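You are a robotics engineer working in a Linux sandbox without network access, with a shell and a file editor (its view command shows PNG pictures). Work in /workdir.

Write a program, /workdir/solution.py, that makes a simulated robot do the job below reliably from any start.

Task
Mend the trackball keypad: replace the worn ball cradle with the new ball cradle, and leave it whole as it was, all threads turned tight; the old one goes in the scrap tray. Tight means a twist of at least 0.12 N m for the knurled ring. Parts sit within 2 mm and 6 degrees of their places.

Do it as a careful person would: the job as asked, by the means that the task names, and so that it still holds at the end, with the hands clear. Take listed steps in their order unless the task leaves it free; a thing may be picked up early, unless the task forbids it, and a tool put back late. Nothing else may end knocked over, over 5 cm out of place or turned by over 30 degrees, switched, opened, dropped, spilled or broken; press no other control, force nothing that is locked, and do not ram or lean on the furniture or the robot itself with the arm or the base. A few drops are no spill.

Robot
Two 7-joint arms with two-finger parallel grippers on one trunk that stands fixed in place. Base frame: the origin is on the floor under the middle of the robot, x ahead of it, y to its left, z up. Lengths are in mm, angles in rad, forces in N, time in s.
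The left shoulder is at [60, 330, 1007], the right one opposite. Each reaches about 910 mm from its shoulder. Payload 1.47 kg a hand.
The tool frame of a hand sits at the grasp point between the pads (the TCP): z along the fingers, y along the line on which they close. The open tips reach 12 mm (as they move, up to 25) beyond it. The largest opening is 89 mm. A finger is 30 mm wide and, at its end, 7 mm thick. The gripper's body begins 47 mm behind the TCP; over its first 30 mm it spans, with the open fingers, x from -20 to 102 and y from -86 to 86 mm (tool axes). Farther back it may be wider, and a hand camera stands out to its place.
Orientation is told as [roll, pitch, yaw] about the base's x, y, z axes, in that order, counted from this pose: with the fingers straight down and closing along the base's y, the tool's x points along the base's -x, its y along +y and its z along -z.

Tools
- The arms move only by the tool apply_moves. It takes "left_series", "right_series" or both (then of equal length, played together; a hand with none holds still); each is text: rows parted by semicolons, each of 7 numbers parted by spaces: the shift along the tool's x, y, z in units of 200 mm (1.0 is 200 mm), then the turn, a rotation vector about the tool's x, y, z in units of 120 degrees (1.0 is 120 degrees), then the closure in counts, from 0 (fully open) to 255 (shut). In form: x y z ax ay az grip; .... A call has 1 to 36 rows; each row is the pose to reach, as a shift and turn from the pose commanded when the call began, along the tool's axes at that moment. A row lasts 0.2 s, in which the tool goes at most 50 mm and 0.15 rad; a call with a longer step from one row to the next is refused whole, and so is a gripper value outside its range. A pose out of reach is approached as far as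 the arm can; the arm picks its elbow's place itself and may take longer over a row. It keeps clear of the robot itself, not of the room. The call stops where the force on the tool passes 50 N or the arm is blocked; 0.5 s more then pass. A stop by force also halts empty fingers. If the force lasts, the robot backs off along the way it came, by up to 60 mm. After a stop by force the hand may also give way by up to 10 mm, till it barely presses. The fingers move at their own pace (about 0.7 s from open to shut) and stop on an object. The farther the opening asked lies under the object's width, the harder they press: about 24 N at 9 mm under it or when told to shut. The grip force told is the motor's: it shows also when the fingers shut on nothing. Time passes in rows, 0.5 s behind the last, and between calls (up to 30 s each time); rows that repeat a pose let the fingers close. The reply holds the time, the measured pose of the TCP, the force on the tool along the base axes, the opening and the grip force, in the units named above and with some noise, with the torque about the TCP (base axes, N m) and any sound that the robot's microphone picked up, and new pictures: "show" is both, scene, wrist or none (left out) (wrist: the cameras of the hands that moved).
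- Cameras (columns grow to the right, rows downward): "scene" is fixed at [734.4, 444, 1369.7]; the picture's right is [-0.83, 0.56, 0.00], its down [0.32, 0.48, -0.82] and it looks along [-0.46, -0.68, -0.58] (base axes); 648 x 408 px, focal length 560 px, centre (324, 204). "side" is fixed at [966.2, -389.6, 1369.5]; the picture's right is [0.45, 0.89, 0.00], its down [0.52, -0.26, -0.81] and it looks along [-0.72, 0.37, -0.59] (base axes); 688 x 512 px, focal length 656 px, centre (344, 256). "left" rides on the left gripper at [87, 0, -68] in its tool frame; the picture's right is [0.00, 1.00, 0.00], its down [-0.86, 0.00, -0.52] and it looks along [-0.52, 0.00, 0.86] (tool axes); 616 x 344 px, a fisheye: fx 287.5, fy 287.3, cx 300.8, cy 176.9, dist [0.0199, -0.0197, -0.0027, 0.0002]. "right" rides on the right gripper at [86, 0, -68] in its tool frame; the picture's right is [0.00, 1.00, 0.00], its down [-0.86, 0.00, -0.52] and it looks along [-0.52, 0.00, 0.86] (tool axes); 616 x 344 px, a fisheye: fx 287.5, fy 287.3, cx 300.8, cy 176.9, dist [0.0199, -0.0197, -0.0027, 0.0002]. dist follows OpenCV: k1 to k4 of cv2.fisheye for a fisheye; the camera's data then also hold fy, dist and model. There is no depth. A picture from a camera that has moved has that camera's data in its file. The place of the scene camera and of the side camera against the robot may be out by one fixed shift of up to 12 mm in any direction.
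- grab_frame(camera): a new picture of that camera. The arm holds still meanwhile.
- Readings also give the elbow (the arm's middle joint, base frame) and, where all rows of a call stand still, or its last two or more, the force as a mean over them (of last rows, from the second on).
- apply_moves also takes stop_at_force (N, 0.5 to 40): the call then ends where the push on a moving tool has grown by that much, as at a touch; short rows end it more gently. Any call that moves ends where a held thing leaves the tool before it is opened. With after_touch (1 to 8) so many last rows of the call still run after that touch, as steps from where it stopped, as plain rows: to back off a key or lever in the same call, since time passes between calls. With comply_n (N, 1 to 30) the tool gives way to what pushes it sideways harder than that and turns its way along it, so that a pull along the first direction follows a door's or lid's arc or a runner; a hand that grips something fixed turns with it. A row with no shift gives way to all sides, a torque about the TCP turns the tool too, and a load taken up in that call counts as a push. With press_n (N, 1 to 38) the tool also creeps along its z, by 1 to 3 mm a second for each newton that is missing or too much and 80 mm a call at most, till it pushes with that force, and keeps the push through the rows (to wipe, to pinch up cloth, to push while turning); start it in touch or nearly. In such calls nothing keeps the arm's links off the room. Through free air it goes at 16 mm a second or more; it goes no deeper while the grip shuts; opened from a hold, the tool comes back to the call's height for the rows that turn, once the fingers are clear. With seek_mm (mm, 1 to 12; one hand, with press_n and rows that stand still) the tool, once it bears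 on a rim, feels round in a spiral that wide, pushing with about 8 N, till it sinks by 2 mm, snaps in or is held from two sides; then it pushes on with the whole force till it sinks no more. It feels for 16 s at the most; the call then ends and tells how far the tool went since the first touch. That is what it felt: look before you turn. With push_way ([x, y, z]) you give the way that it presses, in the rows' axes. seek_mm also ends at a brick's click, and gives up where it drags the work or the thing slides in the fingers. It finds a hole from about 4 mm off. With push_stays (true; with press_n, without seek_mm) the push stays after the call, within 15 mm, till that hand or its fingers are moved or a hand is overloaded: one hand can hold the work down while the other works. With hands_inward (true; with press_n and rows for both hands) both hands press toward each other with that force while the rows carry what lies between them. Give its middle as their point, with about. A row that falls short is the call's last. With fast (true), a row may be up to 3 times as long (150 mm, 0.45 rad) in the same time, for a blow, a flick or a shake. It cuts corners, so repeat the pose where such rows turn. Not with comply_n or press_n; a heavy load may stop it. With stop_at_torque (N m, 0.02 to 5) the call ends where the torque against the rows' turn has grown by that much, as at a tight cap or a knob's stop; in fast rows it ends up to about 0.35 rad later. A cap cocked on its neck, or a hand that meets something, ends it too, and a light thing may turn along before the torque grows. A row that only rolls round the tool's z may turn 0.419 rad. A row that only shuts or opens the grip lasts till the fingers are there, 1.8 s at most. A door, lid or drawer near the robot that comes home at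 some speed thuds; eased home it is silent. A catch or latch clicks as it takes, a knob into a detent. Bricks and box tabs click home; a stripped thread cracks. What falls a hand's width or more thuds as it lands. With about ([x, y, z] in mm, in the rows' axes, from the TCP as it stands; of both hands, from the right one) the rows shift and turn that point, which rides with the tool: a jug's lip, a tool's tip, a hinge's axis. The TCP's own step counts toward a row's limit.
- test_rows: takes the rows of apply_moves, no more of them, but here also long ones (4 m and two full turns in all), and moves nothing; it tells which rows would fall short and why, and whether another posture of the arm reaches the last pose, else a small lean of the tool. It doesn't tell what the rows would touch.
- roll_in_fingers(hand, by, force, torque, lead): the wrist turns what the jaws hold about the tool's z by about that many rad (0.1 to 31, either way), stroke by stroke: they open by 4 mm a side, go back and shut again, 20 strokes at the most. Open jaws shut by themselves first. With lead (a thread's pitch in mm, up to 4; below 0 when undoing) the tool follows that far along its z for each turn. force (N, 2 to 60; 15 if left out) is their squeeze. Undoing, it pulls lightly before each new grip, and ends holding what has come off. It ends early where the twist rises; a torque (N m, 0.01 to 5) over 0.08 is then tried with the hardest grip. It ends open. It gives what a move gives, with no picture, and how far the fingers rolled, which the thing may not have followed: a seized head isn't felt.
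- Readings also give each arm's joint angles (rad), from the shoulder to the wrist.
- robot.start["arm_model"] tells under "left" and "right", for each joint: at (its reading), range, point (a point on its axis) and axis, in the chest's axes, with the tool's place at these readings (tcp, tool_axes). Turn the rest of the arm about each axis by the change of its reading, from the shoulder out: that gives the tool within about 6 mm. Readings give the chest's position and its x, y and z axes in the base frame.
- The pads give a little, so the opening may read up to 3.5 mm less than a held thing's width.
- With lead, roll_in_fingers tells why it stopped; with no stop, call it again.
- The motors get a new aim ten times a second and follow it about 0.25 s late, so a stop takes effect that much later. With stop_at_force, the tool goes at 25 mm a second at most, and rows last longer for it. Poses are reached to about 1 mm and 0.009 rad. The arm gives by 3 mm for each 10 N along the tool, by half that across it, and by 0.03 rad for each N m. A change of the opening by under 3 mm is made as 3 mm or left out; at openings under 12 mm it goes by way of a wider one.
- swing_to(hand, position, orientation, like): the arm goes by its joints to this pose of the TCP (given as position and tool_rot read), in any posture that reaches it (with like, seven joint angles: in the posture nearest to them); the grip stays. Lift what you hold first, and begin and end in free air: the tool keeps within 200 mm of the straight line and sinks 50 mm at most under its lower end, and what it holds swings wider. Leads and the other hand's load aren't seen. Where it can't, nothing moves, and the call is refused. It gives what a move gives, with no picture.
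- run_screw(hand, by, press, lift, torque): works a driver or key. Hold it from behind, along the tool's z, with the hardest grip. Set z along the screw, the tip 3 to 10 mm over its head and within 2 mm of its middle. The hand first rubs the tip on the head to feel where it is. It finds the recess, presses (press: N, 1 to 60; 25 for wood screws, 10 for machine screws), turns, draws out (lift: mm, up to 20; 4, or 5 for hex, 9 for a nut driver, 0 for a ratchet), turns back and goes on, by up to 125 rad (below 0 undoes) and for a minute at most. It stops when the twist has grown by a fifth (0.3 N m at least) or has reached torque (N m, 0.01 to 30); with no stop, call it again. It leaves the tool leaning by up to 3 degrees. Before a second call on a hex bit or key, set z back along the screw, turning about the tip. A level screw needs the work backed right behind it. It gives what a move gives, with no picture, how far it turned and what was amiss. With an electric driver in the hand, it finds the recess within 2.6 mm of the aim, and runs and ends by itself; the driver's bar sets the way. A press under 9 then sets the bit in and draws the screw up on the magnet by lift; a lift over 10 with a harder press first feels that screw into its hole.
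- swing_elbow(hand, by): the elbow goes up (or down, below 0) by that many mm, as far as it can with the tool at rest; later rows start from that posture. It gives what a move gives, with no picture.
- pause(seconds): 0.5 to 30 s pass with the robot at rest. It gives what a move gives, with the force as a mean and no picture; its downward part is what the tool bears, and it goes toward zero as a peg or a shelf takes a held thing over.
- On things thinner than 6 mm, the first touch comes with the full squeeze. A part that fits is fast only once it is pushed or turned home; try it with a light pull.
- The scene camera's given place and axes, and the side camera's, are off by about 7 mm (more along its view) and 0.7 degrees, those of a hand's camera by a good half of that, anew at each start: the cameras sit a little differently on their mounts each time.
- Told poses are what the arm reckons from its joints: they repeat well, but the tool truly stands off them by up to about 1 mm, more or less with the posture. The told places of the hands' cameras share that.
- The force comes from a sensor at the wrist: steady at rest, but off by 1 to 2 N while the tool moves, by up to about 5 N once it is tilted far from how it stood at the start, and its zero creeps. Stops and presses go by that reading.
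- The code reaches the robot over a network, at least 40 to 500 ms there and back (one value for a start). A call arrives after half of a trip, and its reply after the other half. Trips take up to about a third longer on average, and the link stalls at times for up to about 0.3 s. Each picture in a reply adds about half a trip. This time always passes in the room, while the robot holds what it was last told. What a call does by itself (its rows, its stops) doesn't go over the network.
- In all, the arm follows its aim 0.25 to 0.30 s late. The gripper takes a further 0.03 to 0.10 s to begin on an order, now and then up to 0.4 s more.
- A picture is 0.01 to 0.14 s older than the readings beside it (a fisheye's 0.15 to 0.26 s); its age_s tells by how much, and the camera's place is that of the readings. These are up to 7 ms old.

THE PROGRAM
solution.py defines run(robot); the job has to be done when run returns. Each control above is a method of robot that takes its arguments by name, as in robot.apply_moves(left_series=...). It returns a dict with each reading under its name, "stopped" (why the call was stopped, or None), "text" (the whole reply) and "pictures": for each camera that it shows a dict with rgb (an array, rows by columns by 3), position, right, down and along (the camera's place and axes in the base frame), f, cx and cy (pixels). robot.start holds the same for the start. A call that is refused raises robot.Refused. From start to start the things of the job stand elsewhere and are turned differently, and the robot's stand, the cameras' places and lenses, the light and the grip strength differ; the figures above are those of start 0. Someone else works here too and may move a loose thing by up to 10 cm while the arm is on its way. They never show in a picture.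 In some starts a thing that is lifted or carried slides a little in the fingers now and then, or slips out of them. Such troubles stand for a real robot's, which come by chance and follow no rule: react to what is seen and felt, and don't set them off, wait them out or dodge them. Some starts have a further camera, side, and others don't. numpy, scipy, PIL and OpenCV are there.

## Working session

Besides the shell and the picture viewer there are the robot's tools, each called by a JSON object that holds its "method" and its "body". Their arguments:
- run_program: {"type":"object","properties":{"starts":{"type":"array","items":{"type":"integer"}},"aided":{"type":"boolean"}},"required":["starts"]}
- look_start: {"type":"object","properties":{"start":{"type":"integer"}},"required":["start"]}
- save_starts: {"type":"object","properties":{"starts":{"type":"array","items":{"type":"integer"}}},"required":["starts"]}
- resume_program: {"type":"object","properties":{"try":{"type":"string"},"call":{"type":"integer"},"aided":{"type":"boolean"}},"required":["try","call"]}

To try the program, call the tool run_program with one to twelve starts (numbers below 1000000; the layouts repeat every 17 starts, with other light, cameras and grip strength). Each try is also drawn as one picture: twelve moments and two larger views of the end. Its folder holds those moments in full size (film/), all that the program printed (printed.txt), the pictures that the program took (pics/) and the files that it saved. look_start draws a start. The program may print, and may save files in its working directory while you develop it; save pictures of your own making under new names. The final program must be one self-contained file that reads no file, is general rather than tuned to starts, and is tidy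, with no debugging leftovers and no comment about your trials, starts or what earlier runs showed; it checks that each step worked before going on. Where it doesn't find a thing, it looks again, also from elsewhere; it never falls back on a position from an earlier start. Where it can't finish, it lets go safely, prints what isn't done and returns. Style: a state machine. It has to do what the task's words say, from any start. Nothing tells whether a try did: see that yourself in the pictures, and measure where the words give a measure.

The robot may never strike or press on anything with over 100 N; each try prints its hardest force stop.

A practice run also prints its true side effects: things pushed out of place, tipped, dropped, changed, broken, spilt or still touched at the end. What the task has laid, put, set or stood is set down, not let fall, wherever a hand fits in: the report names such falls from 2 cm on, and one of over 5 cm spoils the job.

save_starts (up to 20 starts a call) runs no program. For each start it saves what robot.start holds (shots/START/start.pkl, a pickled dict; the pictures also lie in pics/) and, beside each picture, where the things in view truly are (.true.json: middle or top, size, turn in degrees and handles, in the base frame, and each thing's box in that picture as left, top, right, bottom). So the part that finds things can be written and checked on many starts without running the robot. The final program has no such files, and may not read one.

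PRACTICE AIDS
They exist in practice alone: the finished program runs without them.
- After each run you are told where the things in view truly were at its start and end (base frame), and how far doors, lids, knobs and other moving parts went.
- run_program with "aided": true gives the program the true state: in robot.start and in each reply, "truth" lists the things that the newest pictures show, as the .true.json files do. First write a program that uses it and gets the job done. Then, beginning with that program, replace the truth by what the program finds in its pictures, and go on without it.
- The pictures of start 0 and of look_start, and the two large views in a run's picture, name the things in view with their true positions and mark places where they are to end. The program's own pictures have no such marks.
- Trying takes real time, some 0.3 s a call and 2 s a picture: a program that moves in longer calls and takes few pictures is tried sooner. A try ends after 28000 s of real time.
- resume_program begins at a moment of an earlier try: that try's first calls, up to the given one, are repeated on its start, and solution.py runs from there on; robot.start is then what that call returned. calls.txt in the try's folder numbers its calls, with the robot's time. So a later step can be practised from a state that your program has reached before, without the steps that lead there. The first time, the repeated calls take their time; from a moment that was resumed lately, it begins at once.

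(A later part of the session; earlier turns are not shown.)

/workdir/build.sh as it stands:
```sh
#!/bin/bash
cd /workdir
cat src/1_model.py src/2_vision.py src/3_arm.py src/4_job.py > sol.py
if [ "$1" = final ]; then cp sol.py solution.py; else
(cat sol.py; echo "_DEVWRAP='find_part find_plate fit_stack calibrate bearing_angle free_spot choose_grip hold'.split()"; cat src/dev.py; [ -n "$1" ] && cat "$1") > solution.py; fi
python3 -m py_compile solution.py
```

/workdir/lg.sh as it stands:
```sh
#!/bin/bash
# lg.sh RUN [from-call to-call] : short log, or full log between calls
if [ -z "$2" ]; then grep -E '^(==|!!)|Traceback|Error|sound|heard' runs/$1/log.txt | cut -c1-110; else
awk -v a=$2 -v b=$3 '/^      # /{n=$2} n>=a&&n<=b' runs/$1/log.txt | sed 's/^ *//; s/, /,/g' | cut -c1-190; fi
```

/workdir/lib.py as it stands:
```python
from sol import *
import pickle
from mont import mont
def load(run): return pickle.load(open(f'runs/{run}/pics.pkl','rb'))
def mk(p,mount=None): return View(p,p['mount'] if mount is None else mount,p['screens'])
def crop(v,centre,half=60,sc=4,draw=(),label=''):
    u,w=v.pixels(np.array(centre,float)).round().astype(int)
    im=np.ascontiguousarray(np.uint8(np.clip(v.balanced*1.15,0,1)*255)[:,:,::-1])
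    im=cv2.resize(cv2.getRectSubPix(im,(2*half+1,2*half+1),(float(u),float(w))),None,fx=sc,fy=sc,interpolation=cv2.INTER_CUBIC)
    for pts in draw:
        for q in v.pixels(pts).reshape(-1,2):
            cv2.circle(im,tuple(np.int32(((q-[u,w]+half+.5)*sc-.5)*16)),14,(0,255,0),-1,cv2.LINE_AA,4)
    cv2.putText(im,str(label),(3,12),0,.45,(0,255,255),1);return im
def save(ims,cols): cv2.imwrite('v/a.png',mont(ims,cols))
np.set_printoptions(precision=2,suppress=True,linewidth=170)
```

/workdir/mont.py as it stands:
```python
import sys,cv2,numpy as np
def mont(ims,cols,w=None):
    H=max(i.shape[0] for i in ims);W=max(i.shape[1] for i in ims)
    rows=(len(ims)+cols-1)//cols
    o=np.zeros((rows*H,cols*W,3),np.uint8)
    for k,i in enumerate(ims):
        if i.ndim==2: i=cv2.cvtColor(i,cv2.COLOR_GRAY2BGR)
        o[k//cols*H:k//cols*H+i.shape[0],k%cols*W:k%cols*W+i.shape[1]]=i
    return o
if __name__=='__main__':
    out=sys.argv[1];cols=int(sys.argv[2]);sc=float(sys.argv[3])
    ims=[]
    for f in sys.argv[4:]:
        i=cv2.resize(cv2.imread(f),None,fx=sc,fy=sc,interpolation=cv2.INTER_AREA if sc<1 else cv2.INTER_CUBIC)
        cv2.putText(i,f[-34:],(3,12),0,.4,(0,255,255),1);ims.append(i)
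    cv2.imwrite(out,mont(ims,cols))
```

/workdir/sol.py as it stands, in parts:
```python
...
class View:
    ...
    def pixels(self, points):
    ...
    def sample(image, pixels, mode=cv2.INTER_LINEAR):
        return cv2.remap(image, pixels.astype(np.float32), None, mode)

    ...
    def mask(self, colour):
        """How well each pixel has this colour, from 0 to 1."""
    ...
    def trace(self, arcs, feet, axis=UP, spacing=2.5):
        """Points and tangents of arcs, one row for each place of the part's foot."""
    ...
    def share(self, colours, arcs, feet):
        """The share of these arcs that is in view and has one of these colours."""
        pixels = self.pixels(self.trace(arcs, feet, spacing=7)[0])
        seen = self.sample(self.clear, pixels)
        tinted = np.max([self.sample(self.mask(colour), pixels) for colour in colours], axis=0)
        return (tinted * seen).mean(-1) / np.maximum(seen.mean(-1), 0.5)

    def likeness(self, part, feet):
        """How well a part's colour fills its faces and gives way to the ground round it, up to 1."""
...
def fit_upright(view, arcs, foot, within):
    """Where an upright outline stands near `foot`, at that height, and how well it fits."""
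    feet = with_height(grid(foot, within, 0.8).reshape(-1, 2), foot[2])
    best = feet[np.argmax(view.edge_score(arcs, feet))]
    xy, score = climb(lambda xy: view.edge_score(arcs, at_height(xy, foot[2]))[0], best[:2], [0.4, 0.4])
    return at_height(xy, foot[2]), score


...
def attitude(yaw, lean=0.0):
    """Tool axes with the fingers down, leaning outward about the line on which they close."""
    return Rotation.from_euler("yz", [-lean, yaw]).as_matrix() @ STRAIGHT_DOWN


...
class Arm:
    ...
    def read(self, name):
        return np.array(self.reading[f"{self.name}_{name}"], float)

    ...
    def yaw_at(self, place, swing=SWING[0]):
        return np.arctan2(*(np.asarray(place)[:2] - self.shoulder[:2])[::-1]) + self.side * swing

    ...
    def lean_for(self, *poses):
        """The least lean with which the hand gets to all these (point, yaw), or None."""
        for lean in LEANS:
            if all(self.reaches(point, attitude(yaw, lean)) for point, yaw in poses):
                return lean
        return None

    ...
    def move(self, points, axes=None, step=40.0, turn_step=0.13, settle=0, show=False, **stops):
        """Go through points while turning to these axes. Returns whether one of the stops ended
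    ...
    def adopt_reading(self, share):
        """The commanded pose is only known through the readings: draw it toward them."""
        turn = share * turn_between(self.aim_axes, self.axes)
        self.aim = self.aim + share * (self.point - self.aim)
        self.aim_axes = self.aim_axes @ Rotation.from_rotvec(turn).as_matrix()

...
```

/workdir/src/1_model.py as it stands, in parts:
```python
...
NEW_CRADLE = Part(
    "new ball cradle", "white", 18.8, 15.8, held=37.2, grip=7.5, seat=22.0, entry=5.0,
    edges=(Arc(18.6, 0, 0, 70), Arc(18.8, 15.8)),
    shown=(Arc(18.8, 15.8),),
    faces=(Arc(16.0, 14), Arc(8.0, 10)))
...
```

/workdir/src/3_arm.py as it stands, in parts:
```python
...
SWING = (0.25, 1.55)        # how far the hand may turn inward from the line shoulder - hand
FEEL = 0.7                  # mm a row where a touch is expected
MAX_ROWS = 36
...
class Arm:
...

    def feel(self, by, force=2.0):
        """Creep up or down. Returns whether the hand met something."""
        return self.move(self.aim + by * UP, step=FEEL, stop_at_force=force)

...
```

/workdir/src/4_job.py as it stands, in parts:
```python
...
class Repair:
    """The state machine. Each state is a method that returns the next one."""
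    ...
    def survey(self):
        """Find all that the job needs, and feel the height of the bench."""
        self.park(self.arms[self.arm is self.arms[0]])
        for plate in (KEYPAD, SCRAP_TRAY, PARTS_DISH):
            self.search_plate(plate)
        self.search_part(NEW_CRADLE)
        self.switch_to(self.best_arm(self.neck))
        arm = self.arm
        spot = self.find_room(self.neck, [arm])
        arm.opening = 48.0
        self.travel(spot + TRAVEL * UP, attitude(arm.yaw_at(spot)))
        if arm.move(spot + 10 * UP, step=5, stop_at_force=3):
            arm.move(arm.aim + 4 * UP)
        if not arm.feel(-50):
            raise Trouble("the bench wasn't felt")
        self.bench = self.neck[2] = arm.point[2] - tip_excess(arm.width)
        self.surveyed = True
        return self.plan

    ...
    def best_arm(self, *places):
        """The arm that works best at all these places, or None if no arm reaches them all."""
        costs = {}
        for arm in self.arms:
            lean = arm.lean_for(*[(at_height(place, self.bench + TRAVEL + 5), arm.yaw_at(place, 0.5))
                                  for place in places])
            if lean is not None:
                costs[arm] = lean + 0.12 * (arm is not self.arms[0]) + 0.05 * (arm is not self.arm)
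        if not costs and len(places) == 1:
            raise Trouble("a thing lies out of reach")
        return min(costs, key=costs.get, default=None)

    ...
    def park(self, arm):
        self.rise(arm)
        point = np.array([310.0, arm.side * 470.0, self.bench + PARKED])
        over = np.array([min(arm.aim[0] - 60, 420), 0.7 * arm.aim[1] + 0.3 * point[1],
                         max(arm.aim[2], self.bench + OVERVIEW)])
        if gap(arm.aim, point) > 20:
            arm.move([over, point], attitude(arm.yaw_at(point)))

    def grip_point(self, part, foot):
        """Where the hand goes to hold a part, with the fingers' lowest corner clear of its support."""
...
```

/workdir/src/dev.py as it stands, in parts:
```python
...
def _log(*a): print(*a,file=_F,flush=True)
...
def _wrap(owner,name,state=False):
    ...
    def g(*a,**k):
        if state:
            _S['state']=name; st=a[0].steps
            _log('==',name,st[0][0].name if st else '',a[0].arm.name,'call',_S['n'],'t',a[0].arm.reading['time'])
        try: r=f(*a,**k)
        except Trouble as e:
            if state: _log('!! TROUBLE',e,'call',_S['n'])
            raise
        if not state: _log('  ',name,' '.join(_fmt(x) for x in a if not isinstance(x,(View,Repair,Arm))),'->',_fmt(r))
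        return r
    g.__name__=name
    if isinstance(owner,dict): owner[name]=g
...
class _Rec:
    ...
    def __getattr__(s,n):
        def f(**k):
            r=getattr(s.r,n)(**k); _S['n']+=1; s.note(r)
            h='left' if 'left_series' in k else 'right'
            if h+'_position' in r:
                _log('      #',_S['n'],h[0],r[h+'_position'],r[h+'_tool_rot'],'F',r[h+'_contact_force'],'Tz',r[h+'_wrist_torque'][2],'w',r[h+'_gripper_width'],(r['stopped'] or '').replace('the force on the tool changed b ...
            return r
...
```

```bash
cd /workdir && echo "## 13"; ./lg.sh 015_start13 | head -8; ./lg.sh 015_start13 14 24; echo "## 16"; ./lg.sh 015_start16 | sed -n 8,24p
```

```text
## 13
== survey knurled ring right call 0 t 0.0
== unscrew knurled ring right call 8 t 22.2
!! TROUBLE the right hand didn't get to its aim call 12
== recover knurled ring right call 12 t 30.0
== unscrew knurled ring right call 12 t 30.0
!! TROUBLE the right hand didn't get to its aim call 15
== recover knurled ring right call 15 t 35.7
== unscrew knurled ring right call 15 t 35.7
# 14 r [573.3,-117.6,900.3] [-0.004,-0.005,0.138] F [0.0,-0.1,0.3] Tz -0.01 w 66.4  
pic 7
# 15 r [573.6,-117.6,900.1] [-0.004,-0.004,-0.264] F [0.0,-0.2,0.1] Tz 0.0 w 66.4  
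!! TROUBLE the right hand didn't get to its aim call 15
== recover knurled ring right call 15 t 35.7
== unscrew knurled ring right call 15 t 35.7
# 16 r [572.5,-117.4,899.6] [0.002,0.001,0.141] F [0.0,0.1,0.1] Tz 0.0 w 66.4  
pic 8
find_plate keypad [585.1,-57.4,4.71] 120 800.65 -> [585.1,-57.4,4.75]
# 17 r [574.5,-117.6,899.6] [0.002,0.001,0.141] F [0.0,0.1,0.3] Tz -0.01 w 66.4  
pic 9
# 18 r [574.6,-117.8,899.4] [0.0,0.002,-0.267] F [0.0,-0.2,0.1] Tz -0.01 w 66.4  
!! TROUBLE the right hand didn't get to its aim call 18
== recover knurled ring right call 18 t 41.4
== unscrew knurled ring right call 18 t 41.4
# 19 r [574.9,-117.5,899.2] [0.0,0.002,0.14] F [-0.1,-0.2,0.3] Tz -0.01 w 66.4  
pic 10
find_plate keypad [585.1,-57.4,4.75] 120 800.65 -> [585.1,-57.4,4.71]
# 20 r [573.3,-117.2,899.4] [0.0,0.002,0.14] F [-0.2,-0.1,0.3] Tz -0.01 w 66.4  
pic 11
# 21 r [573.4,-117.3,899.9] [-0.002,0.002,-0.264] F [0.1,-0.2,0.0] Tz -0.01 w 66.4  
!! TROUBLE the right hand didn't get to its aim call 21
== recover knurled ring right call 21 t 46.9
== unscrew knurled ring right call 21 t 46.9
# 22 r [573.2,-117.6,899.9] [0.005,-0.003,0.145] F [-0.1,-0.1,0.0] Tz -0.01 w 66.4  
pic 12
find_plate keypad [585.1,-57.4,4.71] 120 800.65 -> [585.1,-57.4,4.75]
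# 23 r [574.3,-117.5,900.0] [0.005,-0.004,0.143] F [-0.2,-0.2,0.0] Tz -0.01 w 66.4  
pic 13
# 24 r [574.7,-117.9,899.8] [0.005,-0.004,-0.265] F [-0.1,0.0,0.4] Tz 0.0 w 66.4  
!! TROUBLE the right hand didn't get to its aim call 24
== recover knurled ring right call 24 t 52.6
== unscrew knurled ring right call 24 t 52.6
## 16
== fetch tracking ball right call 95 t 226.1
== set_down tracking ball right call 101 t 237.4
== verify tracking ball right call 107 t 252.3
== fetch worn ball cradle right call 108 t 253.9
== set_down worn ball cradle right call 114 t 266.0
!! TROUBLE the right hand didn't get to its aim call 116
== recover worn ball cradle right call 116 t 271.8
== set_down worn ball cradle right call 116 t 271.8
!! TROUBLE the right hand didn't get to its aim call 118
== recover worn ball cradle right call 118 t 274.0
== set_down worn ball cradle right call 118 t 274.0
== verify worn ball cradle right call 124 t 289.8
== fetch worn ball cradle right call 125 t 291.4
== set_down worn ball cradle right call 130 t 300.5
!! TROUBLE the right hand didn't get to its aim call 132
== recover worn ball cradle right call 132 t 307.6
== set_down worn ball cradle right call 132 t 307.6
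```

```bash
cd /workdir && ./lg.sh 015_start11 | sed -n 10,20p; grep -n 'find_part new' runs/015_start11/log.txt | head -12 | cut -c1-200
```

```text
== verify tracking ball right call 108 t 254.5
== fetch worn ball cradle right call 109 t 256.2
== set_down worn ball cradle right call 115 t 268.4
== verify worn ball cradle right call 121 t 284.9
== fetch new ball cradle right call 123 t 289.2
!! TROUBLE the new ball cradle isn't where it was seen call 136
== recover new ball cradle right call 136 t 316.4
== fetch new ball cradle right call 136 t 316.4
!! TROUBLE the new ball cradle isn't where it was seen call 148
== recover new ball cradle right call 148 t 341.1
== fetch new ball cradle right call 148 t 341.1
21:   find_part new ball cradle [588.7, -46.4, 1100.8] 200 support -> [512.61, -224.38, 800.0]
286:   find_part new ball cradle [512.61, -224.38, 800.0] 130 support -> None
290:   find_part new ball cradle [483.22, -224.85, 1101.8] 200 support -> [510.75, -223.81, 800.45]
293:   find_part new ball cradle [510.75, -223.81, 800.45] 130 support -> None
297:   find_part new ball cradle [482.13, -223.84, 1101.9] 200 support -> [511.23, -223.86, 800.45]
300:   find_part new ball cradle [511.23, -223.86, 800.45] 130 support -> None
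304:   find_part new ball cradle [482.83, -223.64, 1102.8] 200 support -> [509.67, -223.43, 800.45]
307:   find_part new ball cradle [509.67, -223.43, 800.45] 130 support -> None
311:   find_part new ball cradle [481.02, -223.66, 1102.19] 200 support -> [511.22, -223.41, 800.45]
317:   find_part new ball cradle [511.22, -223.41, 800.45] 130 support -> None
321:   find_part new ball cradle [481.82, -223.56, 1102.19] 200 support -> [510.79, -224.43, 800.45]
324:   find_part new ball cradle [510.79, -224.43, 800.45] 130 support -> None
```

```bash
cd /workdir && ./lg.sh 015_start16 114 119; ./lg.sh 015_start16 130 136; cat runs/015_start13/calls.txt | sed -n 10,14p | cut -c1-600; ls runs/015_start13
```

```text
# 114 r [479.3,-90.0,861.8] [-0.002,0.0,0.273] F [0.2,0.3,0.1] Tz -0.02 w 37.2  
== set_down worn ball cradle right call 114 t 266.0
TRUE worn ball cradle [479.0,-90.0,850.0] -94.0 0
# 115 r [479.5,-89.4,874.0] [-0.002,0.0,0.273] F [0.2,0.4,0.0] Tz -0.02 w 37.2  
TRUE worn ball cradle [486.0,100.0,850.0] -106.0 0
# 116 r [487.4,99.8,874.7] [0.001,0.002,0.061] F [0.1,0.4,0.2] Tz -0.01 w 37.2  
!! TROUBLE the right hand didn't get to its aim call 116
== recover worn ball cradle right call 116 t 271.8
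== set_down worn ball cradle right call 116 t 271.8
free_spot [487.36,99.83,842.78] (.) -> [592.0,112.0,800.28]
TRUE worn ball cradle [486.0,99.0,850.0] -107.0 0
# 117 r [487.4,99.5,874.6] [0.003,0.0,0.061] F [-0.1,0.0,0.2] Tz -0.01 w 37.2  
TRUE worn ball cradle [488.0,100.0,850.0] -107.0 0
# 118 r [488.5,99.7,874.5] [0.003,0.0,0.06] F [0.0,0.0,0.2] Tz -0.02 w 37.2  
!! TROUBLE the right hand didn't get to its aim call 118
== recover worn ball cradle right call 118 t 274.0
== set_down worn ball cradle right call 118 t 274.0
free_spot [488.52,99.8,842.58] (.) -> [592.0,-112.0,800.28]
TRUE worn ball cradle [487.0,100.0,850.0] -107.0 0
# 119 r [488.4,99.8,874.6] [0.004,0.0,0.061] F [0.1,0.0,0.1] Tz -0.02 w 37.2  
TRUE worn ball cradle [592.0,-112.0,852.0] -102.0 0
# 130 r [592.4,-112.0,837.5] [-0.002,-0.002,0.143] F [0.1,0.0,0.1] Tz -0.01 w 37.2  
== set_down worn ball cradle right call 130 t 300.5
TRUE worn ball cradle [590.0,-112.0,852.0] -102.0 0
# 131 r [591.7,-111.7,876.3] [-0.002,-0.002,0.143] F [0.1,0.2,-0.3] Tz -0.02 w 37.2  
TRUE worn ball cradle [515.0,88.0,850.0] -108.0 0
# 132 r [516.1,88.2,874.3] [0.0,0.002,0.037] F [0.0,-0.2,0.3] Tz -0.01 w 37.2  
!! TROUBLE the right hand didn't get to its aim call 132
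== recover worn ball cradle right call 132 t 307.6
== set_down worn ball cradle right call 132 t 307.6
free_spot [515.13,88.16,842.39] (.) -> [452.0,-336.0,800.28]
# 133 r [516.1,88.0,874.2] [0.0,0.002,0.037] F [0.3,-0.1,0.2] Tz -0.02 w 37.2  
TRUE worn ball cradle [449.0,-336.0,850.0] -125.0 0
# 134 r [450.7,-336.1,873.7] [0.002,0.0,-0.271] F [0.0,0.1,0.2] Tz -0.01 w 37.2  
# 135 r [450.8,-336.0,873.6] [0.0,0.0,-0.271] F [0.3,0.5,0.3] Tz -0.01 w 37.2  
pic 27
INHAND worn ball cradle [-1.09,0.1,0.0] tilt 0.2 
# 136 r [450.0,-336.4,873.7] [0.0,0.0,-0.271] F [0.2,0.2,0.4] Tz -0.01 w 37.2  
TRUE worn ball cradle [449.0,-336.0,813.0] -125.0 0
10 26.3 s apply_moves
11 28.1 s apply_moves
12 30.0 s apply_moves
13 32.0 s apply_moves
14 33.9 s apply_moves
calls.txt
film
film.png
log.txt
pics
pics.pkl
printed.txt
solution.py
```

```bash
cd /workdir && cat > t20.py <<'P'
from lib import *
P=load('015_start11')
ims=[]
for i,p in enumerate(P):
    if p['tag'].startswith('fetch') and 123<=int(p['tag'][5:])<=130:
        v=mk(p); foot=np.array([510,-223,800.])
        f,s=fit_upright(v,NEW_CRADLE.edges,foot,5)
        print(i,p['tag'],f,s,v.likeness(NEW_CRADLE,f),v.share(['white'],NEW_CRADLE.faces,f))
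        if len(ims)<4:
            ims.append(crop(v,foot+[0,0,8],60,3,label=i))
            m=v.mask('white'); u,w=v.pixels(foot+[0,0,8]).round().astype(int)
            ims.append(cv2.resize(cv2.cvtColor(np.uint8(cv2.getRectSubPix(m,(121,121),(float(u),float(w)))*255),cv2.COLOR_GRAY2BGR),None,fx=3,fy=3))
            px=v.pixels(v.trace(NEW_CRADLE.faces,f,spacing=14)[0]); print(np.array([v.sample(np.float32(c),px)[0] for c in v.hsv]))
save(ims,4)
P
python3 t20.py
```

```text
27 fetch125 [ 510.85 -224.16  800.  ] 1.5922501872355708 [0.42] [0.58]
[[24.77 29.71 32.73 32.06 32.66 31.24 28.41 28.04 30.09 30.77 33.66 33.21 32.66 31.42 26.73 29.7 ]
 [ 0.22  0.24  0.23  0.22  0.16  0.18  0.13  0.11  0.1   0.17  0.16  0.2   0.16  0.12  0.12  0.12]
 [ 0.47  0.43  0.44  0.47  0.5   0.53  0.54  0.55  0.57  0.53  0.48  0.43  0.48  0.5   0.51  0.56]]
28 fetch127 [ 511.06 -223.77  800.  ] 1.6789626931533113 [0.99] [0.99]
[[22.75 29.62 31.38 34.   31.88 31.02 29.34 31.95 33.28 33.57 30.65 32.93 20.34 30.85 31.95 31.86]
 [ 0.15  0.12  0.11  0.1   0.08  0.1   0.1   0.08  0.09  0.08  0.08  0.07  0.09  0.07  0.05  0.05]
 [ 0.47  0.48  0.52  0.57  0.59  0.52  0.55  0.59  0.6   0.6   0.54  0.54  0.56  0.57  0.6   0.59]]
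29 fetch128 [ 510.07 -224.04  800.  ] 1.6640163858212256 [0.45] [0.6]
30 fetch130 [ 511.64 -223.69  800.  ] 1.6802694022164628 [0.99] [0.99]
```

View /workdir/v/a.png

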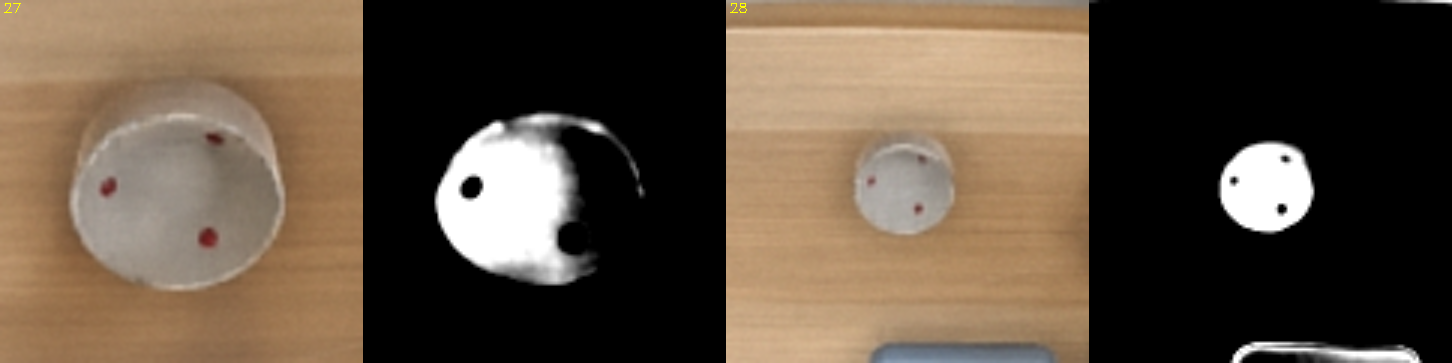

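```bash
cd /workdir && python3 - <<'P'
import pickle,numpy as np,glob
for s in range(17):
    d=pickle.load(open(f'shots/{s}/start.pkl','rb'))
    print(s,d['right_position'],d['right_joint angles'],'| L',d['left_position'],d['left_joint angles'])
print(d['arm_model']['right']['range'])
print(d['arm_model']['left']['range'])
print(d['arm_model']['right']['point'],d['arm_model']['right']['axis'])
P
python3 - <<'P'
s=open('/workdir/src/dev.py').read()
s=s.replace("'w',r[h+'_gripper_width'],","'w',r[h+'_gripper_width'],'J',np.round(r[h+'_joint angles'],2).tolist(),")
s=s.replace("            return r\n        return f","            _S['text']=r.get('text','')\n            return r\n        return f")
s=s.replace("if state: _log('!! TROUBLE',e,'call',_S['n'])","if state: _log('!! TROUBLE',e,'call',_S['n']); 'aim' in str(e) and _log('   TEXT',_S['text'].replace('\\n',' | '))")
open('/workdir/src/dev.py','w').write(s)
P
cat > ex/stop1.py <<'P'
TRIES=1
P
./build.sh ex/stop1.py
```

```text
0 [356.5, -294.8, 1089.9] [1.271, -0.911, -0.67, 2.189, -0.52, 1.721, -2.409] | L [487.6, 88.8, 1048.0] [0.328, 0.04, 0.188, 1.761, -0.009, 1.342, -2.621]
1 [398.1, -235.4, 1110.0] [1.356, -0.648, -0.733, 2.014, -0.417, 1.634, -2.435] | L [384.5, 75.1, 1058.8] [0.815, -0.229, -0.133, 2.018, -0.031, 1.351, -2.449]
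2 [369.9, -128.4, 1132.9] [0.976, -0.361, -0.309, 1.906, -0.106, 1.583, -2.457] | L [370.3, 127.4, 1097.1] [0.848, -0.37, -0.215, 2.026, -0.077, 1.478, -2.487]
3 [325.7, -217.0, 1137.0] [1.112, -0.695, -0.424, 2.077, -0.271, 1.709, -2.405] | L [374.4, 115.1, 1071.9] [0.693, -0.333, -0.077, 2.075, -0.026, 1.398, -2.517]
4 [390.4, -247.5, 1111.4] [1.337, -0.691, -0.714, 2.033, -0.433, 1.66, -2.435] | L [377.6, 103.2, 1082.4] [0.681, -0.298, -0.052, 2.014, -0.016, 1.426, -2.508]
5 [403.5, -227.9, 1063.0] [1.344, -0.646, -0.773, 2.143, -0.435, 1.497, -2.428] | L [317.4, 43.0, 1151.9] [0.705, -0.274, 0.106, 1.791, 0.03, 1.623, -2.33]
6 [425.8, -180.8, 1082.5] [1.433, -0.461, -0.822, 1.988, -0.333, 1.485, -2.445] | L [397.8, 236.9, 1068.1] [1.44, -0.749, -0.806, 2.14, -0.515, 1.573, -2.353]
7 [377.0, -105.4, 1112.7] [0.922, -0.302, -0.25, 1.922, -0.073, 1.515, -2.454] | L [343.1, 189.2, 1121.1] [1.054, -0.59, -0.398, 2.079, -0.216, 1.614, -2.433]
8 [372.7, -274.3, 1083.5] [1.265, -0.812, -0.691, 2.175, -0.482, 1.641, -2.431] | L [389.0, 44.5, 1080.1] [0.646, -0.147, 0.063, 1.876, 0.009, 1.412, -2.435]
9 [377.6, -102.8, 1123.8] [0.915, -0.288, -0.241, 1.878, -0.068, 1.545, -2.457] | L [377.6, 267.2, 1100.4] [1.328, -0.794, -0.705, 2.105, -0.483, 1.682, -2.41]
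10 [370.6, -125.5, 1095.6] [0.977, -0.377, -0.314, 2.025, -0.113, 1.478, -2.447] | L [409.9, 214.4, 1060.2] [1.361, -0.593, -0.787, 2.126, -0.41, 1.47, -2.429]
11 [401.6, -231.1, 1053.1] [1.339, -0.66, -0.778, 2.175, -0.447, 1.482, -2.421] | L [374.6, 113.0, 1073.1] [0.911, -0.34, -0.255, 2.066, -0.086, 1.407, -2.457]
12 [377.7, -105.1, 1096.9] [0.927, -0.311, -0.257, 1.974, -0.08, 1.466, -2.45] | L [358.6, 158.4, 1135.0] [1.051, -0.466, -0.38, 1.963, -0.166, 1.613, -2.44]
13 [427.3, -320.3, 1057.2] [-1.119, -0.661, 0.841, 2.129, 0.478, 1.499, 2.709] | L [383.9, 76.0, 1071.3] [0.817, -0.23, -0.133, 1.981, -0.033, 1.389, -2.45]
14 [375.1, -112.3, 1118.4] [0.974, -0.323, -0.297, 1.918, -0.093, 1.534, -2.447] | L [361.4, 151.5, 1135.1] [1.082, -0.45, -0.398, 1.95, -0.169, 1.607, -2.429]
15 [378.1, -100.4, 1116.7] [0.819, -0.279, -0.161, 1.895, -0.044, 1.524, -2.475] | L [348.3, 179.4, 1138.1] [1.11, -0.548, -0.424, 1.998, -0.216, 1.651, -2.416]
16 [417.3, -200.1, 1047.7] [1.412, -0.553, -0.831, 2.128, -0.405, 1.422, -2.417] | L [473.9, 127.5, 1052.9] [0.389, -0.063, 0.063, 1.866, 0.005, 1.34, -2.691]
[[-3.05433, 3.05433], [-2.02458, 2.05949], [-3.05433, 3.05433], [-0.05236, 3.15905], [-3.05433, 3.05433], [-1.65806, 3.10669], [-3.05433, 3.05433]]
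[[-3.05433, 3.05433], [-2.02458, 2.05949], [-3.05433, 3.05433], [-0.05236, 3.15905], [-3.05433, 3.05433], [-1.65806, 3.10669], [-3.05433, 3.05433]]
[[60.0, -330.0, 0.0], [60.0, -330.0, 0.0], [35.5, -482.2, 249.2], [78.6, -458.6, 267.8], [360.3, -249.8, 287.5], [360.3, -249.8, 287.5], [417.2, -199.6, 190.4]] [[0.0, 0.0, 1.0], [-0.9873, 0.1587, 0.0], [-0.0835, -0.5193, 0.8505], [-0.5661, 0.7271, 0.3884], [0.7403, 0.6557, -0.1484], [-0.6633, 0.7484, -0.0021], [0.0008, -0.002, -1.0]]
```

{"method": "run_program", "body": {"starts": [16,13], "aided": true}}

```text
start 16: the program ran to its end; ended at 296 s after 129 calls; force stops 0; side effects: none; picture: runs/016_start16/film.png
truly, at the start (base frame, mm): trackball keypad middle [495.0, -31.0, 814.0], turned -95.0 degrees; ball cradle middle [443.0, -173.0, 808.0], turned -43.0 degrees; tracking ball middle [478.0, -90.0, 844.0], turned -95.0 degrees; ball collar middle [478.0, -90.0, 838.0], turned -95.0 degrees; knurled ring middle [478.0, -90.0, 825.0], turned -95.0 degrees; scrap tray inside top [485.0, 155.0, 804.0], turned -90.0 degrees; scrap tray middle [485.0, 155.0, 809.0], turned -90.0 degrees; electric screwdriver middle [545.0, 257.0, 808.0], turned -10.0 degrees; parts dish middle [580.0, -195.0, 809.0], turned -90.0 degrees; dummy spring middle [485.0, -395.0, 814.0], turned -90.0 degrees; switch opener lever middle [751.0, -40.0, 1016.0], turned to 60.0 degrees (shut 60.0, open 0.0); water jug middle [550.0, 440.0, 884.0], turned 90.0 degrees; contact leaf middle [585.0, -431.0, 819.0], turned -90.0 degrees; giant switch housing middle [485.0, -475.0, 812.0], turned -87.0 degrees; rechargeable battery middle [770.0, 134.0, 811.0], turned -90.0 degrees; rechargeable battery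 middle [772.0, 170.0, 811.0], turned -91.0 degrees
truly, at the end (base frame, mm): trackball keypad middle [495.0, -31.0, 814.0], turned -95.0 degrees; ball cradle middle [443.0, -173.0, 808.0], turned -43.0 degrees; tracking ball middle [583.0, -194.0, 821.0], turned -111.0 degrees; ball collar middle [590.0, -96.0, 812.0], turned -100.0 degrees; knurled ring middle [488.0, -248.0, 807.0], turned 85.0 degrees; worn ball cradle middle [566.0, -308.0, 808.0], turned -122.0 degrees; scrap tray inside top [485.0, 155.0, 804.0], turned -90.0 degrees; water jug middle [550.0, 440.0, 884.0], turned 90.0 degrees; giant switch housing middle [485.0, -475.0, 812.0], turned -87.0 degrees; dummy spring middle [485.0, -395.0, 814.0], turned -90.0 degrees; lamp plinth middle [540.0, -590.0, 810.0], turned -90.0 degrees; light module middle [585.0, -481.0, 819.0], turned -90.0 degrees; contact leaf middle [585.0, -431.0, 819.0], turned -90.0 degrees; slotted holder middle [585.0, -455.0, 806.0], turned -90.0 degrees; electric screwdriver middle [545.0, 257.0, 808.0], turned -10.0 degrees
truly, parts that move: switch opener lever turns from 60 (shut) to 0 (open) degrees: 60 at the start, 60 to 60 on the way, 60 at the end
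set_down: the right hand didn't get to its aim
set_down: the right hand didn't get to its aim
Not done: the worn ball cradle to scrap tray.
Not done: the new ball cradle to the keypad's neck.
Not done: the tracking ball to the keypad's neck.
Not done: the ball collar to the keypad's neck.
Not done: the knurled ring to the keypad's neck.
Not done: tightening the ring.

start 13: the program ran to its end; ended at 35 s after 14 calls; force stops 0; side effects: none; picture: runs/016_start13/film.png
truly, at the start (base frame, mm): trackball keypad middle [580.0, -59.0, 814.0], turned -89.0 degrees; ball cradle middle [603.0, -215.0, 808.0], turned -175.0 degrees; tracking ball middle [570.0, -120.0, 844.0], turned -89.0 degrees; ball collar middle [570.0, -120.0, 838.0], turned -89.0 degrees; knurled ring middle [570.0, -120.0, 825.0], turned -89.0 degrees; scrap tray inside top [585.0, 105.0, 804.0], turned -90.0 degrees; dummy spring middle [585.0, -445.0, 814.0], turned -90.0 degrees; scrap tray middle [585.0, 105.0, 809.0], turned -90.0 degrees; giant switch housing middle [585.0, -525.0, 812.0], turned -87.0 degrees; parts dish middle [680.0, -245.0, 809.0], turned -90.0 degrees; electric screwdriver middle [645.0, 207.0, 808.0], turned -10.0 degrees; contact leaf middle [685.0, -481.0, 819.0], turned -90.0 degrees; slotted holder middle [685.0, -505.0, 806.0], turned -90.0 degrees; light module middle [685.0, -531.0, 819.0], turned -90.0 degrees
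truly, at the end (base frame, mm): trackball keypad middle [580.0, -59.0, 814.0], turned -89.0 degrees; ball cradle middle [603.0, -215.0, 808.0], turned -175.0 degrees; tracking ball middle [570.0, -120.0, 844.0], turned -89.0 degrees; ball collar middle [570.0, -120.0, 838.0], turned -89.0 degrees; knurled ring middle [570.0, -120.0, 825.0], turned -89.0 degrees; scrap tray inside top [585.0, 105.0, 804.0], turned -90.0 degrees; dummy spring middle [585.0, -445.0, 814.0], turned -90.0 degrees; giant switch housing middle [585.0, -525.0, 812.0], turned -87.0 degrees; water jug middle [650.0, 390.0, 884.0], turned 90.0 degrees
truly, parts that move: switch opener lever turns from 60 (shut) to 0 (open) degrees: 60 at the start, 60 to 60 on the way, 60 at the end
unscrew: the right hand didn't get to its aim
Not done: the knurled ring to a free spot on the bench.
Not done: the ball collar to a free spot on the bench.
Not done: the tracking ball to parts dish.
Not done: the worn ball cradle to scrap tray.
Not done: the new ball cradle to the keypad's neck.
Not done: the tracking ball to the keypad's neck.
Not done: the ball collar to the keypad's neck.
Not done: the knurled ring to the keypad's neck.
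Not done: tightening the ring.
```

```bash
cd /workdir && grep -B3 -A1 -m1 'TROUBLE' runs/016_start16/log.txt | sed 's/^ *//' | cut -c1-900; echo; grep -B3 -A1 -m1 'TROUBLE' runs/016_start13/log.txt | sed 's/^ *//' | cut -c1-900; echo; grep -E '^      # ' runs/016_start16/log.txt | awk 'NR<3||NR%9==0' | sed 's/^ *//; s/ F \[.*J / J /' | cut -c1-150
```

```text
TRUE ball collar [566.0, 60.0, 854.0] -87.0 0
TRUE worn ball cradle [478.0, -89.0, 830.0] -95.0 0
# 90 r [566.8, 61.0, 873.3] [-0.002, -0.001, 0.401] F [0.3, 0.0, 0.0] Tz -0.01 w 42.8 J [3.06, -1.28, -1.63, 1.28, -1.27, 1.6, -2.35]  
!! TROUBLE the right hand didn't get to its aim call 90
TEXT time: 207.7 | left_position: [310.0, 470.4, 1122.7] | left_tool_rot: [0.002, 0.003, 0.759] | left_contact_force: [0.0, 0.2, 0.0] | left_wrist_torque: [-0.05, 0.01, 0.01] | left_gripper_width: 88.7 | left_gripper_force: 0.1 | left_joint angles: [0.007, -0.668, -0.323, 2.135, -0.199, 1.651, -2.648] | left_elbow: [-81.9, 348.0, 1268.0] | right_position: [566.8, 61.0, 873.3] | right_tool_rot: [-0.002, -0.001, 0.401] | right_contact_force: [0.3, 0.0, 0.0] | right_wrist_torque: [0.0, 0.04, -0.01] | right_gripper_width: 42.8 | right_gripper_force: 23.2 | right_joint angles: [3.06, -1.276, -1.634, 1.285, -1.274, 1.595, -2.346] | right_elbow: [344.9, -300.9, 1088.9] | right hand out of reach, approached as far as the arm can: row 17 (row 17: joint 1 at its end (1 is at the shoulder); short by 7.0 mm and 0.0 rad) | right joints allow a turn about the tool's z of: [5.411, -0.698] | chest posit

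# 11 r [574.7, -117.8, 900.0] [0.002, -0.003, 0.141] F [0.1, 0.1, 0.3] Tz -0.01 w 66.4 J [-1.76, -0.83, 1.82, 1.73, 0.84, 1.27, 2.87]  
pic 5
# 12 r [574.9, -117.8, 899.9] [0.002, -0.003, -0.265] F [-0.2, 0.1, 0.2] Tz -0.01 w 66.4 J [-1.8, -1.56, 1.22, 1.68, 1.52, 1.91, 3.06]  
!! TROUBLE the right hand didn't get to its aim call 12
TEXT time: 29.9 | left_position: [309.6, 470.3, 1122.9] | left_tool_rot: [0.0, 0.0, 0.759] | left_contact_force: [-0.2, 0.2, 0.3] | left_wrist_torque: [-0.02, -0.03, 0.0] | left_gripper_width: 88.7 | left_gripper_force: 0.1 | left_joint angles: [0.401, -0.791, -0.527, 2.121, -0.37, 1.726, -2.429] | left_elbow: [-92.0, 423.1, 1245.0] | right_position: [574.9, -117.8, 899.9] | right_tool_rot: [0.002, -0.003, -0.265] | right_contact_force: [-0.2, 0.1, 0.2] | right_wrist_torque: [-0.01, -0.03, -0.01] | right_gripper_width: 66.4 | right_gripper_force: 0.0 | right_joint angles: [-1.799, -1.562, 1.223, 1.681, 1.524, 1.911, 3.061] | right_elbow: [174.1, -55.9, 1027.1] | right hand out of reach, approached as far as the arm can: row 5 (row 5: joint 7 at its end (1 is at the shoulder); short by 0.0 mm and 0.14 rad) | right joints allow a turn about the tool's z of: [0.0, -6.109] | chest position: 

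# 1 l [309.3, 471.0, 1123.0] [0.002, 0.004, 0.761] J [0.0, -0.67, -0.32, 2.13, -0.2, 1.65, -2.65]  
# 2 r [380.4, -50.0, 1033.1] [-0.002, -0.003, 0.469] J [1.72, -0.31, -0.88, 2.04, -0.25, 1.3, -2.68]  
# 9 r [484.0, -252.1, 899.1] [0.003, 0.0, -0.07] J [1.64, -0.28, -1.41, 2.28, -0.34, 0.93, -2.63]  
# 18 r [409.4, -90.0, 1033.6] [0.002, 0.0, 0.354] J [1.82, -0.42, -1.03, 2.03, -0.37, 1.35, -2.58]  
# 27 r [478.5, -89.7, 847.5] [0.0, 0.002, -1.03] J [2.7, -0.37, -2.14, 2.14, -0.42, 0.84, -1.29]  
# 36 r [478.2, -90.0, 847.9] [0.0, -0.003, 0.271] J [2.52, -0.54, -1.91, 2.13, -0.65, 0.93, -2.43]  
# 45 r [478.9, -89.9, 848.1] [-0.002, -0.003, 0.269] J [2.52, -0.54, -1.91, 2.12, -0.65, 0.93, -2.43]  
# 54 r [477.5, -89.8, 847.8] [0.0, 0.0, -1.03] J [2.71, -0.36, -2.14, 2.15, -0.41, 0.84, -1.3]  
# 63 r [478.3, -89.9, 847.5] [-0.003, -0.002, -1.031] J [2.7, -0.38, -2.13, 2.14, -0.43, 0.85, -1.28]  
# 72 r [477.8, -89.9, 846.9] [0.002, 0.002, 0.274] J [2.53, -0.53, -1.92, 2.13, -0.64, 0.92, -2.44]  
# 81 r [487.7, -248.1, 873.1] [0.0, 0.0, -0.059] J [1.84, -0.38, -1.6, 2.29, -0.49, 0.9, -2.52]  
# 90 r [566.8, 61.0, 873.3] [-0.002, -0.001, 0.401] J [3.06, -1.28, -1.63, 1.28, -1.27, 1.6, -2.35]  
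# 99 r [478.1, -89.0, 899.7] [-0.004, 0.004, 0.267] J [2.41, -1.2, -1.41, 2.0, -1.16, 1.56, -2.12]  
# 108 r [583.7, -194.3, 843.5] [0.004, 0.002, -0.01] J [2.31, -1.26, -1.58, 1.82, -1.27, 1.49, -2.15] stopped in row 12: F 
# 117 r [479.4, -89.9, 874.2] [0.0, -0.002, 0.271] J [2.4, -1.21, -1.46, 2.03, -1.2, 1.5, -2.12]  
# 126 r [567.5, -308.2, 873.7] [0.0, 0.002, -0.21] J [2.02, -1.33, -1.43, 1.92, -1.29, 1.61, -2.11]  
```

```bash
cd /workdir && cat > ex/post.py <<'P'

def _run(robot):
    job=Repair(robot); R,L=job.arms
    job.park(L); job.park(R)
    def sw(arm,like):
        try:
            arm.reading=robot.swing_to(hand=arm.name,position=arm.read('position').tolist(),orientation=arm.read('tool_rot').tolist(),like=like)
            arm.adopt_reading(1.0)
            print('swing',arm.name,arm.reading['time'],arm.read('joint angles'),arm.read('elbow'),arm.reading['stopped'])
        except robot.Refused as e: print('refused',e)
    for arm in (R,L):
      for name,like in (('A',[-0.5,-0.6,0,2.1,0,1.6,-2.9]),('B',[-2.6,0.8,2.5,2.1,-0.45,1.7,-2.4])):
        print('before',arm.read('joint angles'),arm.reading['time'])
        sw(arm,like)
        rng=np.random.default_rng(1); J=[];bad=0
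        for k in range(26):
            while True:
                high=rng.random()<0.3
                p=np.array([rng.uniform(330,540) if high else rng.uniform(400,620),-arm.side*rng.uniform(-330,250),1010 if high else 885])
                yaw=arm.yaw_at(p,rng.choice([0.25,0.25,0.9,1.55]))
                if arm.lean_for((p,yaw)) is not None: break
            try: arm.move(p,attitude(yaw,arm.lean_for((p,yaw))))
            except Trouble as e: bad+=1; print('  short',p.round(),arm.read('joint angles'))
            J.append(arm.read('joint angles'))
            if k%6==5: print('   ',p.round(),J[-1].round(2),arm.read('elbow').round())
        print(name,'bad',bad,np.min(J,0).round(2),np.max(J,0).round(2))
        job.park(arm)
P
./build.sh ex/post.py
```

```text
(no output)
```

{"method": "run_program", "body": {"starts": [13], "aided": true}}

```text
start 13: the program ran to its end; ended at 350 s after 114 calls; force stops 0; side effects: none; picture: runs/017_start13/film.png
truly, at the start (base frame, mm): trackball keypad middle [580.0, -59.0, 814.0], turned -89.0 degrees; ball cradle middle [603.0, -215.0, 808.0], turned -175.0 degrees; tracking ball middle [570.0, -120.0, 844.0], turned -89.0 degrees; ball collar middle [570.0, -120.0, 838.0], turned -89.0 degrees; knurled ring middle [570.0, -120.0, 825.0], turned -89.0 degrees; scrap tray inside top [585.0, 105.0, 804.0], turned -90.0 degrees; dummy spring middle [585.0, -445.0, 814.0], turned -90.0 degrees; scrap tray middle [585.0, 105.0, 809.0], turned -90.0 degrees; giant switch housing middle [585.0, -525.0, 812.0], turned -87.0 degrees; parts dish middle [680.0, -245.0, 809.0], turned -90.0 degrees; electric screwdriver middle [645.0, 207.0, 808.0], turned -10.0 degrees; contact leaf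 middle [685.0, -481.0, 819.0], turned -90.0 degrees; slotted holder middle [685.0, -505.0, 806.0], turned -90.0 degrees; light module middle [685.0, -531.0, 819.0], turned -90.0 degrees
truly, at the end (base frame, mm): trackball keypad middle [580.0, -59.0, 814.0], turned -89.0 degrees; ball cradle middle [603.0, -215.0, 808.0], turned -175.0 degrees; tracking ball middle [570.0, -120.0, 844.0], turned -89.0 degrees; ball collar middle [570.0, -120.0, 838.0], turned -89.0 degrees; knurled ring middle [570.0, -120.0, 825.0], turned -89.0 degrees; scrap tray inside top [585.0, 105.0, 804.0], turned -90.0 degrees; dummy spring middle [585.0, -445.0, 814.0], turned -90.0 degrees; giant switch housing middle [585.0, -525.0, 812.0], turned -87.0 degrees; water jug middle [650.0, 390.0, 884.0], turned 90.0 degrees
truly, parts that move: switch opener lever turns from 60 (shut) to 0 (open) degrees: 60 at the start, 60 to 60 on the way, 60 at the end
before [-1.534 -0.84   0.567  2.117  0.426  1.759  2.861] 4.8
swing right 12.1 [-0.426 -0.627 -0.058  2.147 -0.031  1.618 -2.847] [ -59.1 -279.  1275. ] None
    [ 385.  105. 1010.] [ 0.11  0.36  1.    1.57 -0.31  1.38 -2.68] [ 183. -272. 1272.]
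    [ 465.  165. 1010.] [ 0.51  0.75  0.76  0.93 -0.49  1.61 -2.69] [ 241. -188. 1196.]
    [ 331.   45. 1010.] [ 0.04 -0.09  0.87  1.91  0.07  1.29 -2.95] [  67. -290. 1302.]
    [ 491. -207. 1010.] [-0.08 -0.11  0.34  1.97  0.04  1.28 -2.27] [  77. -314. 1304.]
A bad 0 [-0.47 -0.22  0.34  0.76 -0.63  0.91 -2.97] [ 0.76  1.02  1.    2.44  0.1   1.61 -1.37]
before [-0.342 -0.63  -0.113  2.143 -0.061  1.621 -2.817] 93.7
swing right 98.3 [-2.512  0.901  2.531  2.105 -0.478  1.803 -2.281] [ -86.2 -474.1 1223. ] None
    [ 385.  105. 1010.] [-1.83 -0.25  2.69  1.57  0.11  1.35 -2.96] [ 112. -222. 1280.]
    [ 465.  165. 1010.] [-2.02 -0.69  2.69  0.93  0.28  1.58 -3.01] [ 177. -139. 1203.]
    [ 331.   45. 1010.] [-1.59  0.07  2.56  1.92 -0.04  1.28 -2.86] [  89. -307. 1302.]
    [ 491. -207. 1010.] [-1.91  0.16  2.25  1.96 -0.13  1.29 -2.13] [  94. -356. 1302.]
B bad 0 [-2.33 -1.    2.08  0.8  -0.36  0.92 -3.07] [-1.59  0.36  2.74  2.44  0.52  1.59 -1.64]
before [ 0.401 -0.792 -0.529  2.122 -0.37   1.724 -2.431] 2.9
swing left 178.8 [-0.445 -0.623 -0.042  2.145 -0.024  1.618 -2.866] [ -56.9  276.8 1276.2] None
    [ 385. -105. 1010.] [ 0.1   0.35  1.    1.57 -0.3   1.38 -2.69] [ 183.  273. 1272.]
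    [ 465. -165. 1010.] [ 0.52  0.75  0.73  0.91 -0.47  1.62 -2.7 ] [ 240.  185. 1195.]
    [ 331.  -45. 1010.] [ 0.05 -0.08  0.86  1.91  0.07  1.29 -2.94] [  68.  290. 1302.]
    [ 491.  207. 1010.] [-0.08 -0.11  0.33  1.97  0.04  1.28 -2.27] [  78.  314. 1304.]
A bad 0 [-0.45 -0.22  0.33  0.79 -0.62  0.91 -2.98] [ 0.75  1.02  1.    2.44  0.11  1.62 -1.36]
before [-0.333 -0.627 -0.119  2.142 -0.063  1.623 -2.81 ] 263.6
swing left 267.8 [-2.508  0.897  2.522  2.103 -0.473  1.803 -2.281] [ -85.1  474.2 1223. ] None
    [ 385. -105. 1010.] [-1.66 -0.28  2.49  1.57  0.17  1.36 -3.01] [ 102.  212. 1277.]
    [ 465. -165. 1010.] [-2.02 -0.69  2.69  0.92  0.28  1.58 -3.01] [ 179.  139. 1202.]
    [ 331.  -45. 1010.] [-1.58  0.07  2.54  1.92 -0.04  1.28 -2.86] [  90.  308. 1302.]
    [ 491.  207. 1010.] [-1.93  0.16  2.27  1.96 -0.13  1.29 -2.14] [  93.  357. 1302.]
B bad 0 [-2.32 -1.    2.03  0.78 -0.35  0.93 -3.07] [-1.58  0.36  2.76  2.43  0.52  1.59 -1.63]
```

```bash
cd /workdir && python3 - <<'P'
s=open('src/3_arm.py').read()
s=s.replace("""FEEL = 0.7 ""","""ELBOW_UP = [-0.45, -0.6, 0.0, 2.1, 0.0, 1.6, -2.85]     # joints of a parked arm, from which all of SWING is free
FEEL = 0.7 """)
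s=s.replace('''    def feel(self, by, force=2.0):''','''    def unwind(self):
        """Bring a parked arm's joints into the posture that keeps them off their ends."""
        if np.abs(self.read("joint angles") - ELBOW_UP).max() > 0.4:
            self.reading = self.robot.swing_to(hand=self.name, position=self.read("position").tolist(),
                                               orientation=self.read("tool_rot").tolist(), like=ELBOW_UP)
            self.adopt_reading(1.0)

    def feel(self, by, force=2.0):''')
open('src/3_arm.py','w').write(s)
s=open('src/4_job.py').read()
s=s.replace("""            arm.move([over, point], attitude(arm.yaw_at(point)))
""","""            arm.move([over, point], attitude(arm.yaw_at(point)))
        arm.unwind()
""")
s=s.replace("""        self.park(self.arms[self.arm is self.arms[0]])
""","""        for arm in self.arms:
            self.park(arm)
""")
open('src/4_job.py','w').write(s)
P
./build.sh; cat t13.py; nproc
```

```text
# part candidates: true vs false
from t11 import *
import sol
P={p.name.replace('new ',''):p for p in (RING,COLLAR,BALL,NEW_CRADLE,WORN_CRADLE)}
res={}
for name,v,T,pt,held in views(sys.argv[1:],range(17)):
    if held: continue
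    kind='start' if name[0]=='s' else 'high' if pt[2]>960 else 'low'
    for n,part in P.items():
        t=T.get(n);c=np.array(t[0]) if t else np.zeros(3);z=c[2]-part.height/2
        loose=z<808 and t
        if loose and (kind!='low' or gap(c,pt)<15):
            f,s=fit_upright(v,part.edges,at_height(c,800 if z<802 else 804),10 if kind=='start' else 4)
            if v.sample(v.clear,v.pixels(f[None,None]+10*UP))[0,0]>.5 and gap(c,v.eye)<330: res.setdefault((n,kind),[[],[]])[0].append((round(float(v.likeness(part,f)[0]),2),round(s,2),name))
        if not loose and kind=='low' and int(name.split(':')[1])%4: continue
        places=grid(v.eye+[150,0,0],340 if kind!='low' else 130,4.).reshape(-1,2);feet=with_height(places,800.)
        feet=feet[(gap(feet,c)>(30 if loose else 75))]
        tinted=cv2.dilate(v.mask(part.colour)*v.clear,np.ones((9,9),np.uint8))
        feet=feet[v.sample(tinted,v.pixels(v.trace(part.faces[:1],feet,spacing=30)[0])).mean(-1)>.6][:30000]
        if not len(feet): continue
        sc=v.likeness(part,feet);f,s=fit_upright(v,part.edges,feet[np.argmax(sc)],5)
        near=min((gap(f,x[0]),k) for k,x in T.items())
        res.setdefault((n,kind),[[],[]])[1].append((round(float(v.likeness(part,f)[0]),2),round(s,2),name,near[1][-6:] if near[0]<45 else f[:2].astype(int).tolist()))
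for k,(t,f) in sorted(res.items()):
    print(k,len(t),'TRUE worst',sorted(t)[:3],'minsharp',min([x[1] for x in t],default=0),'\n      FALSE',sorted(f,key=lambda x:-x[0]*x[1])[:3])
2
```

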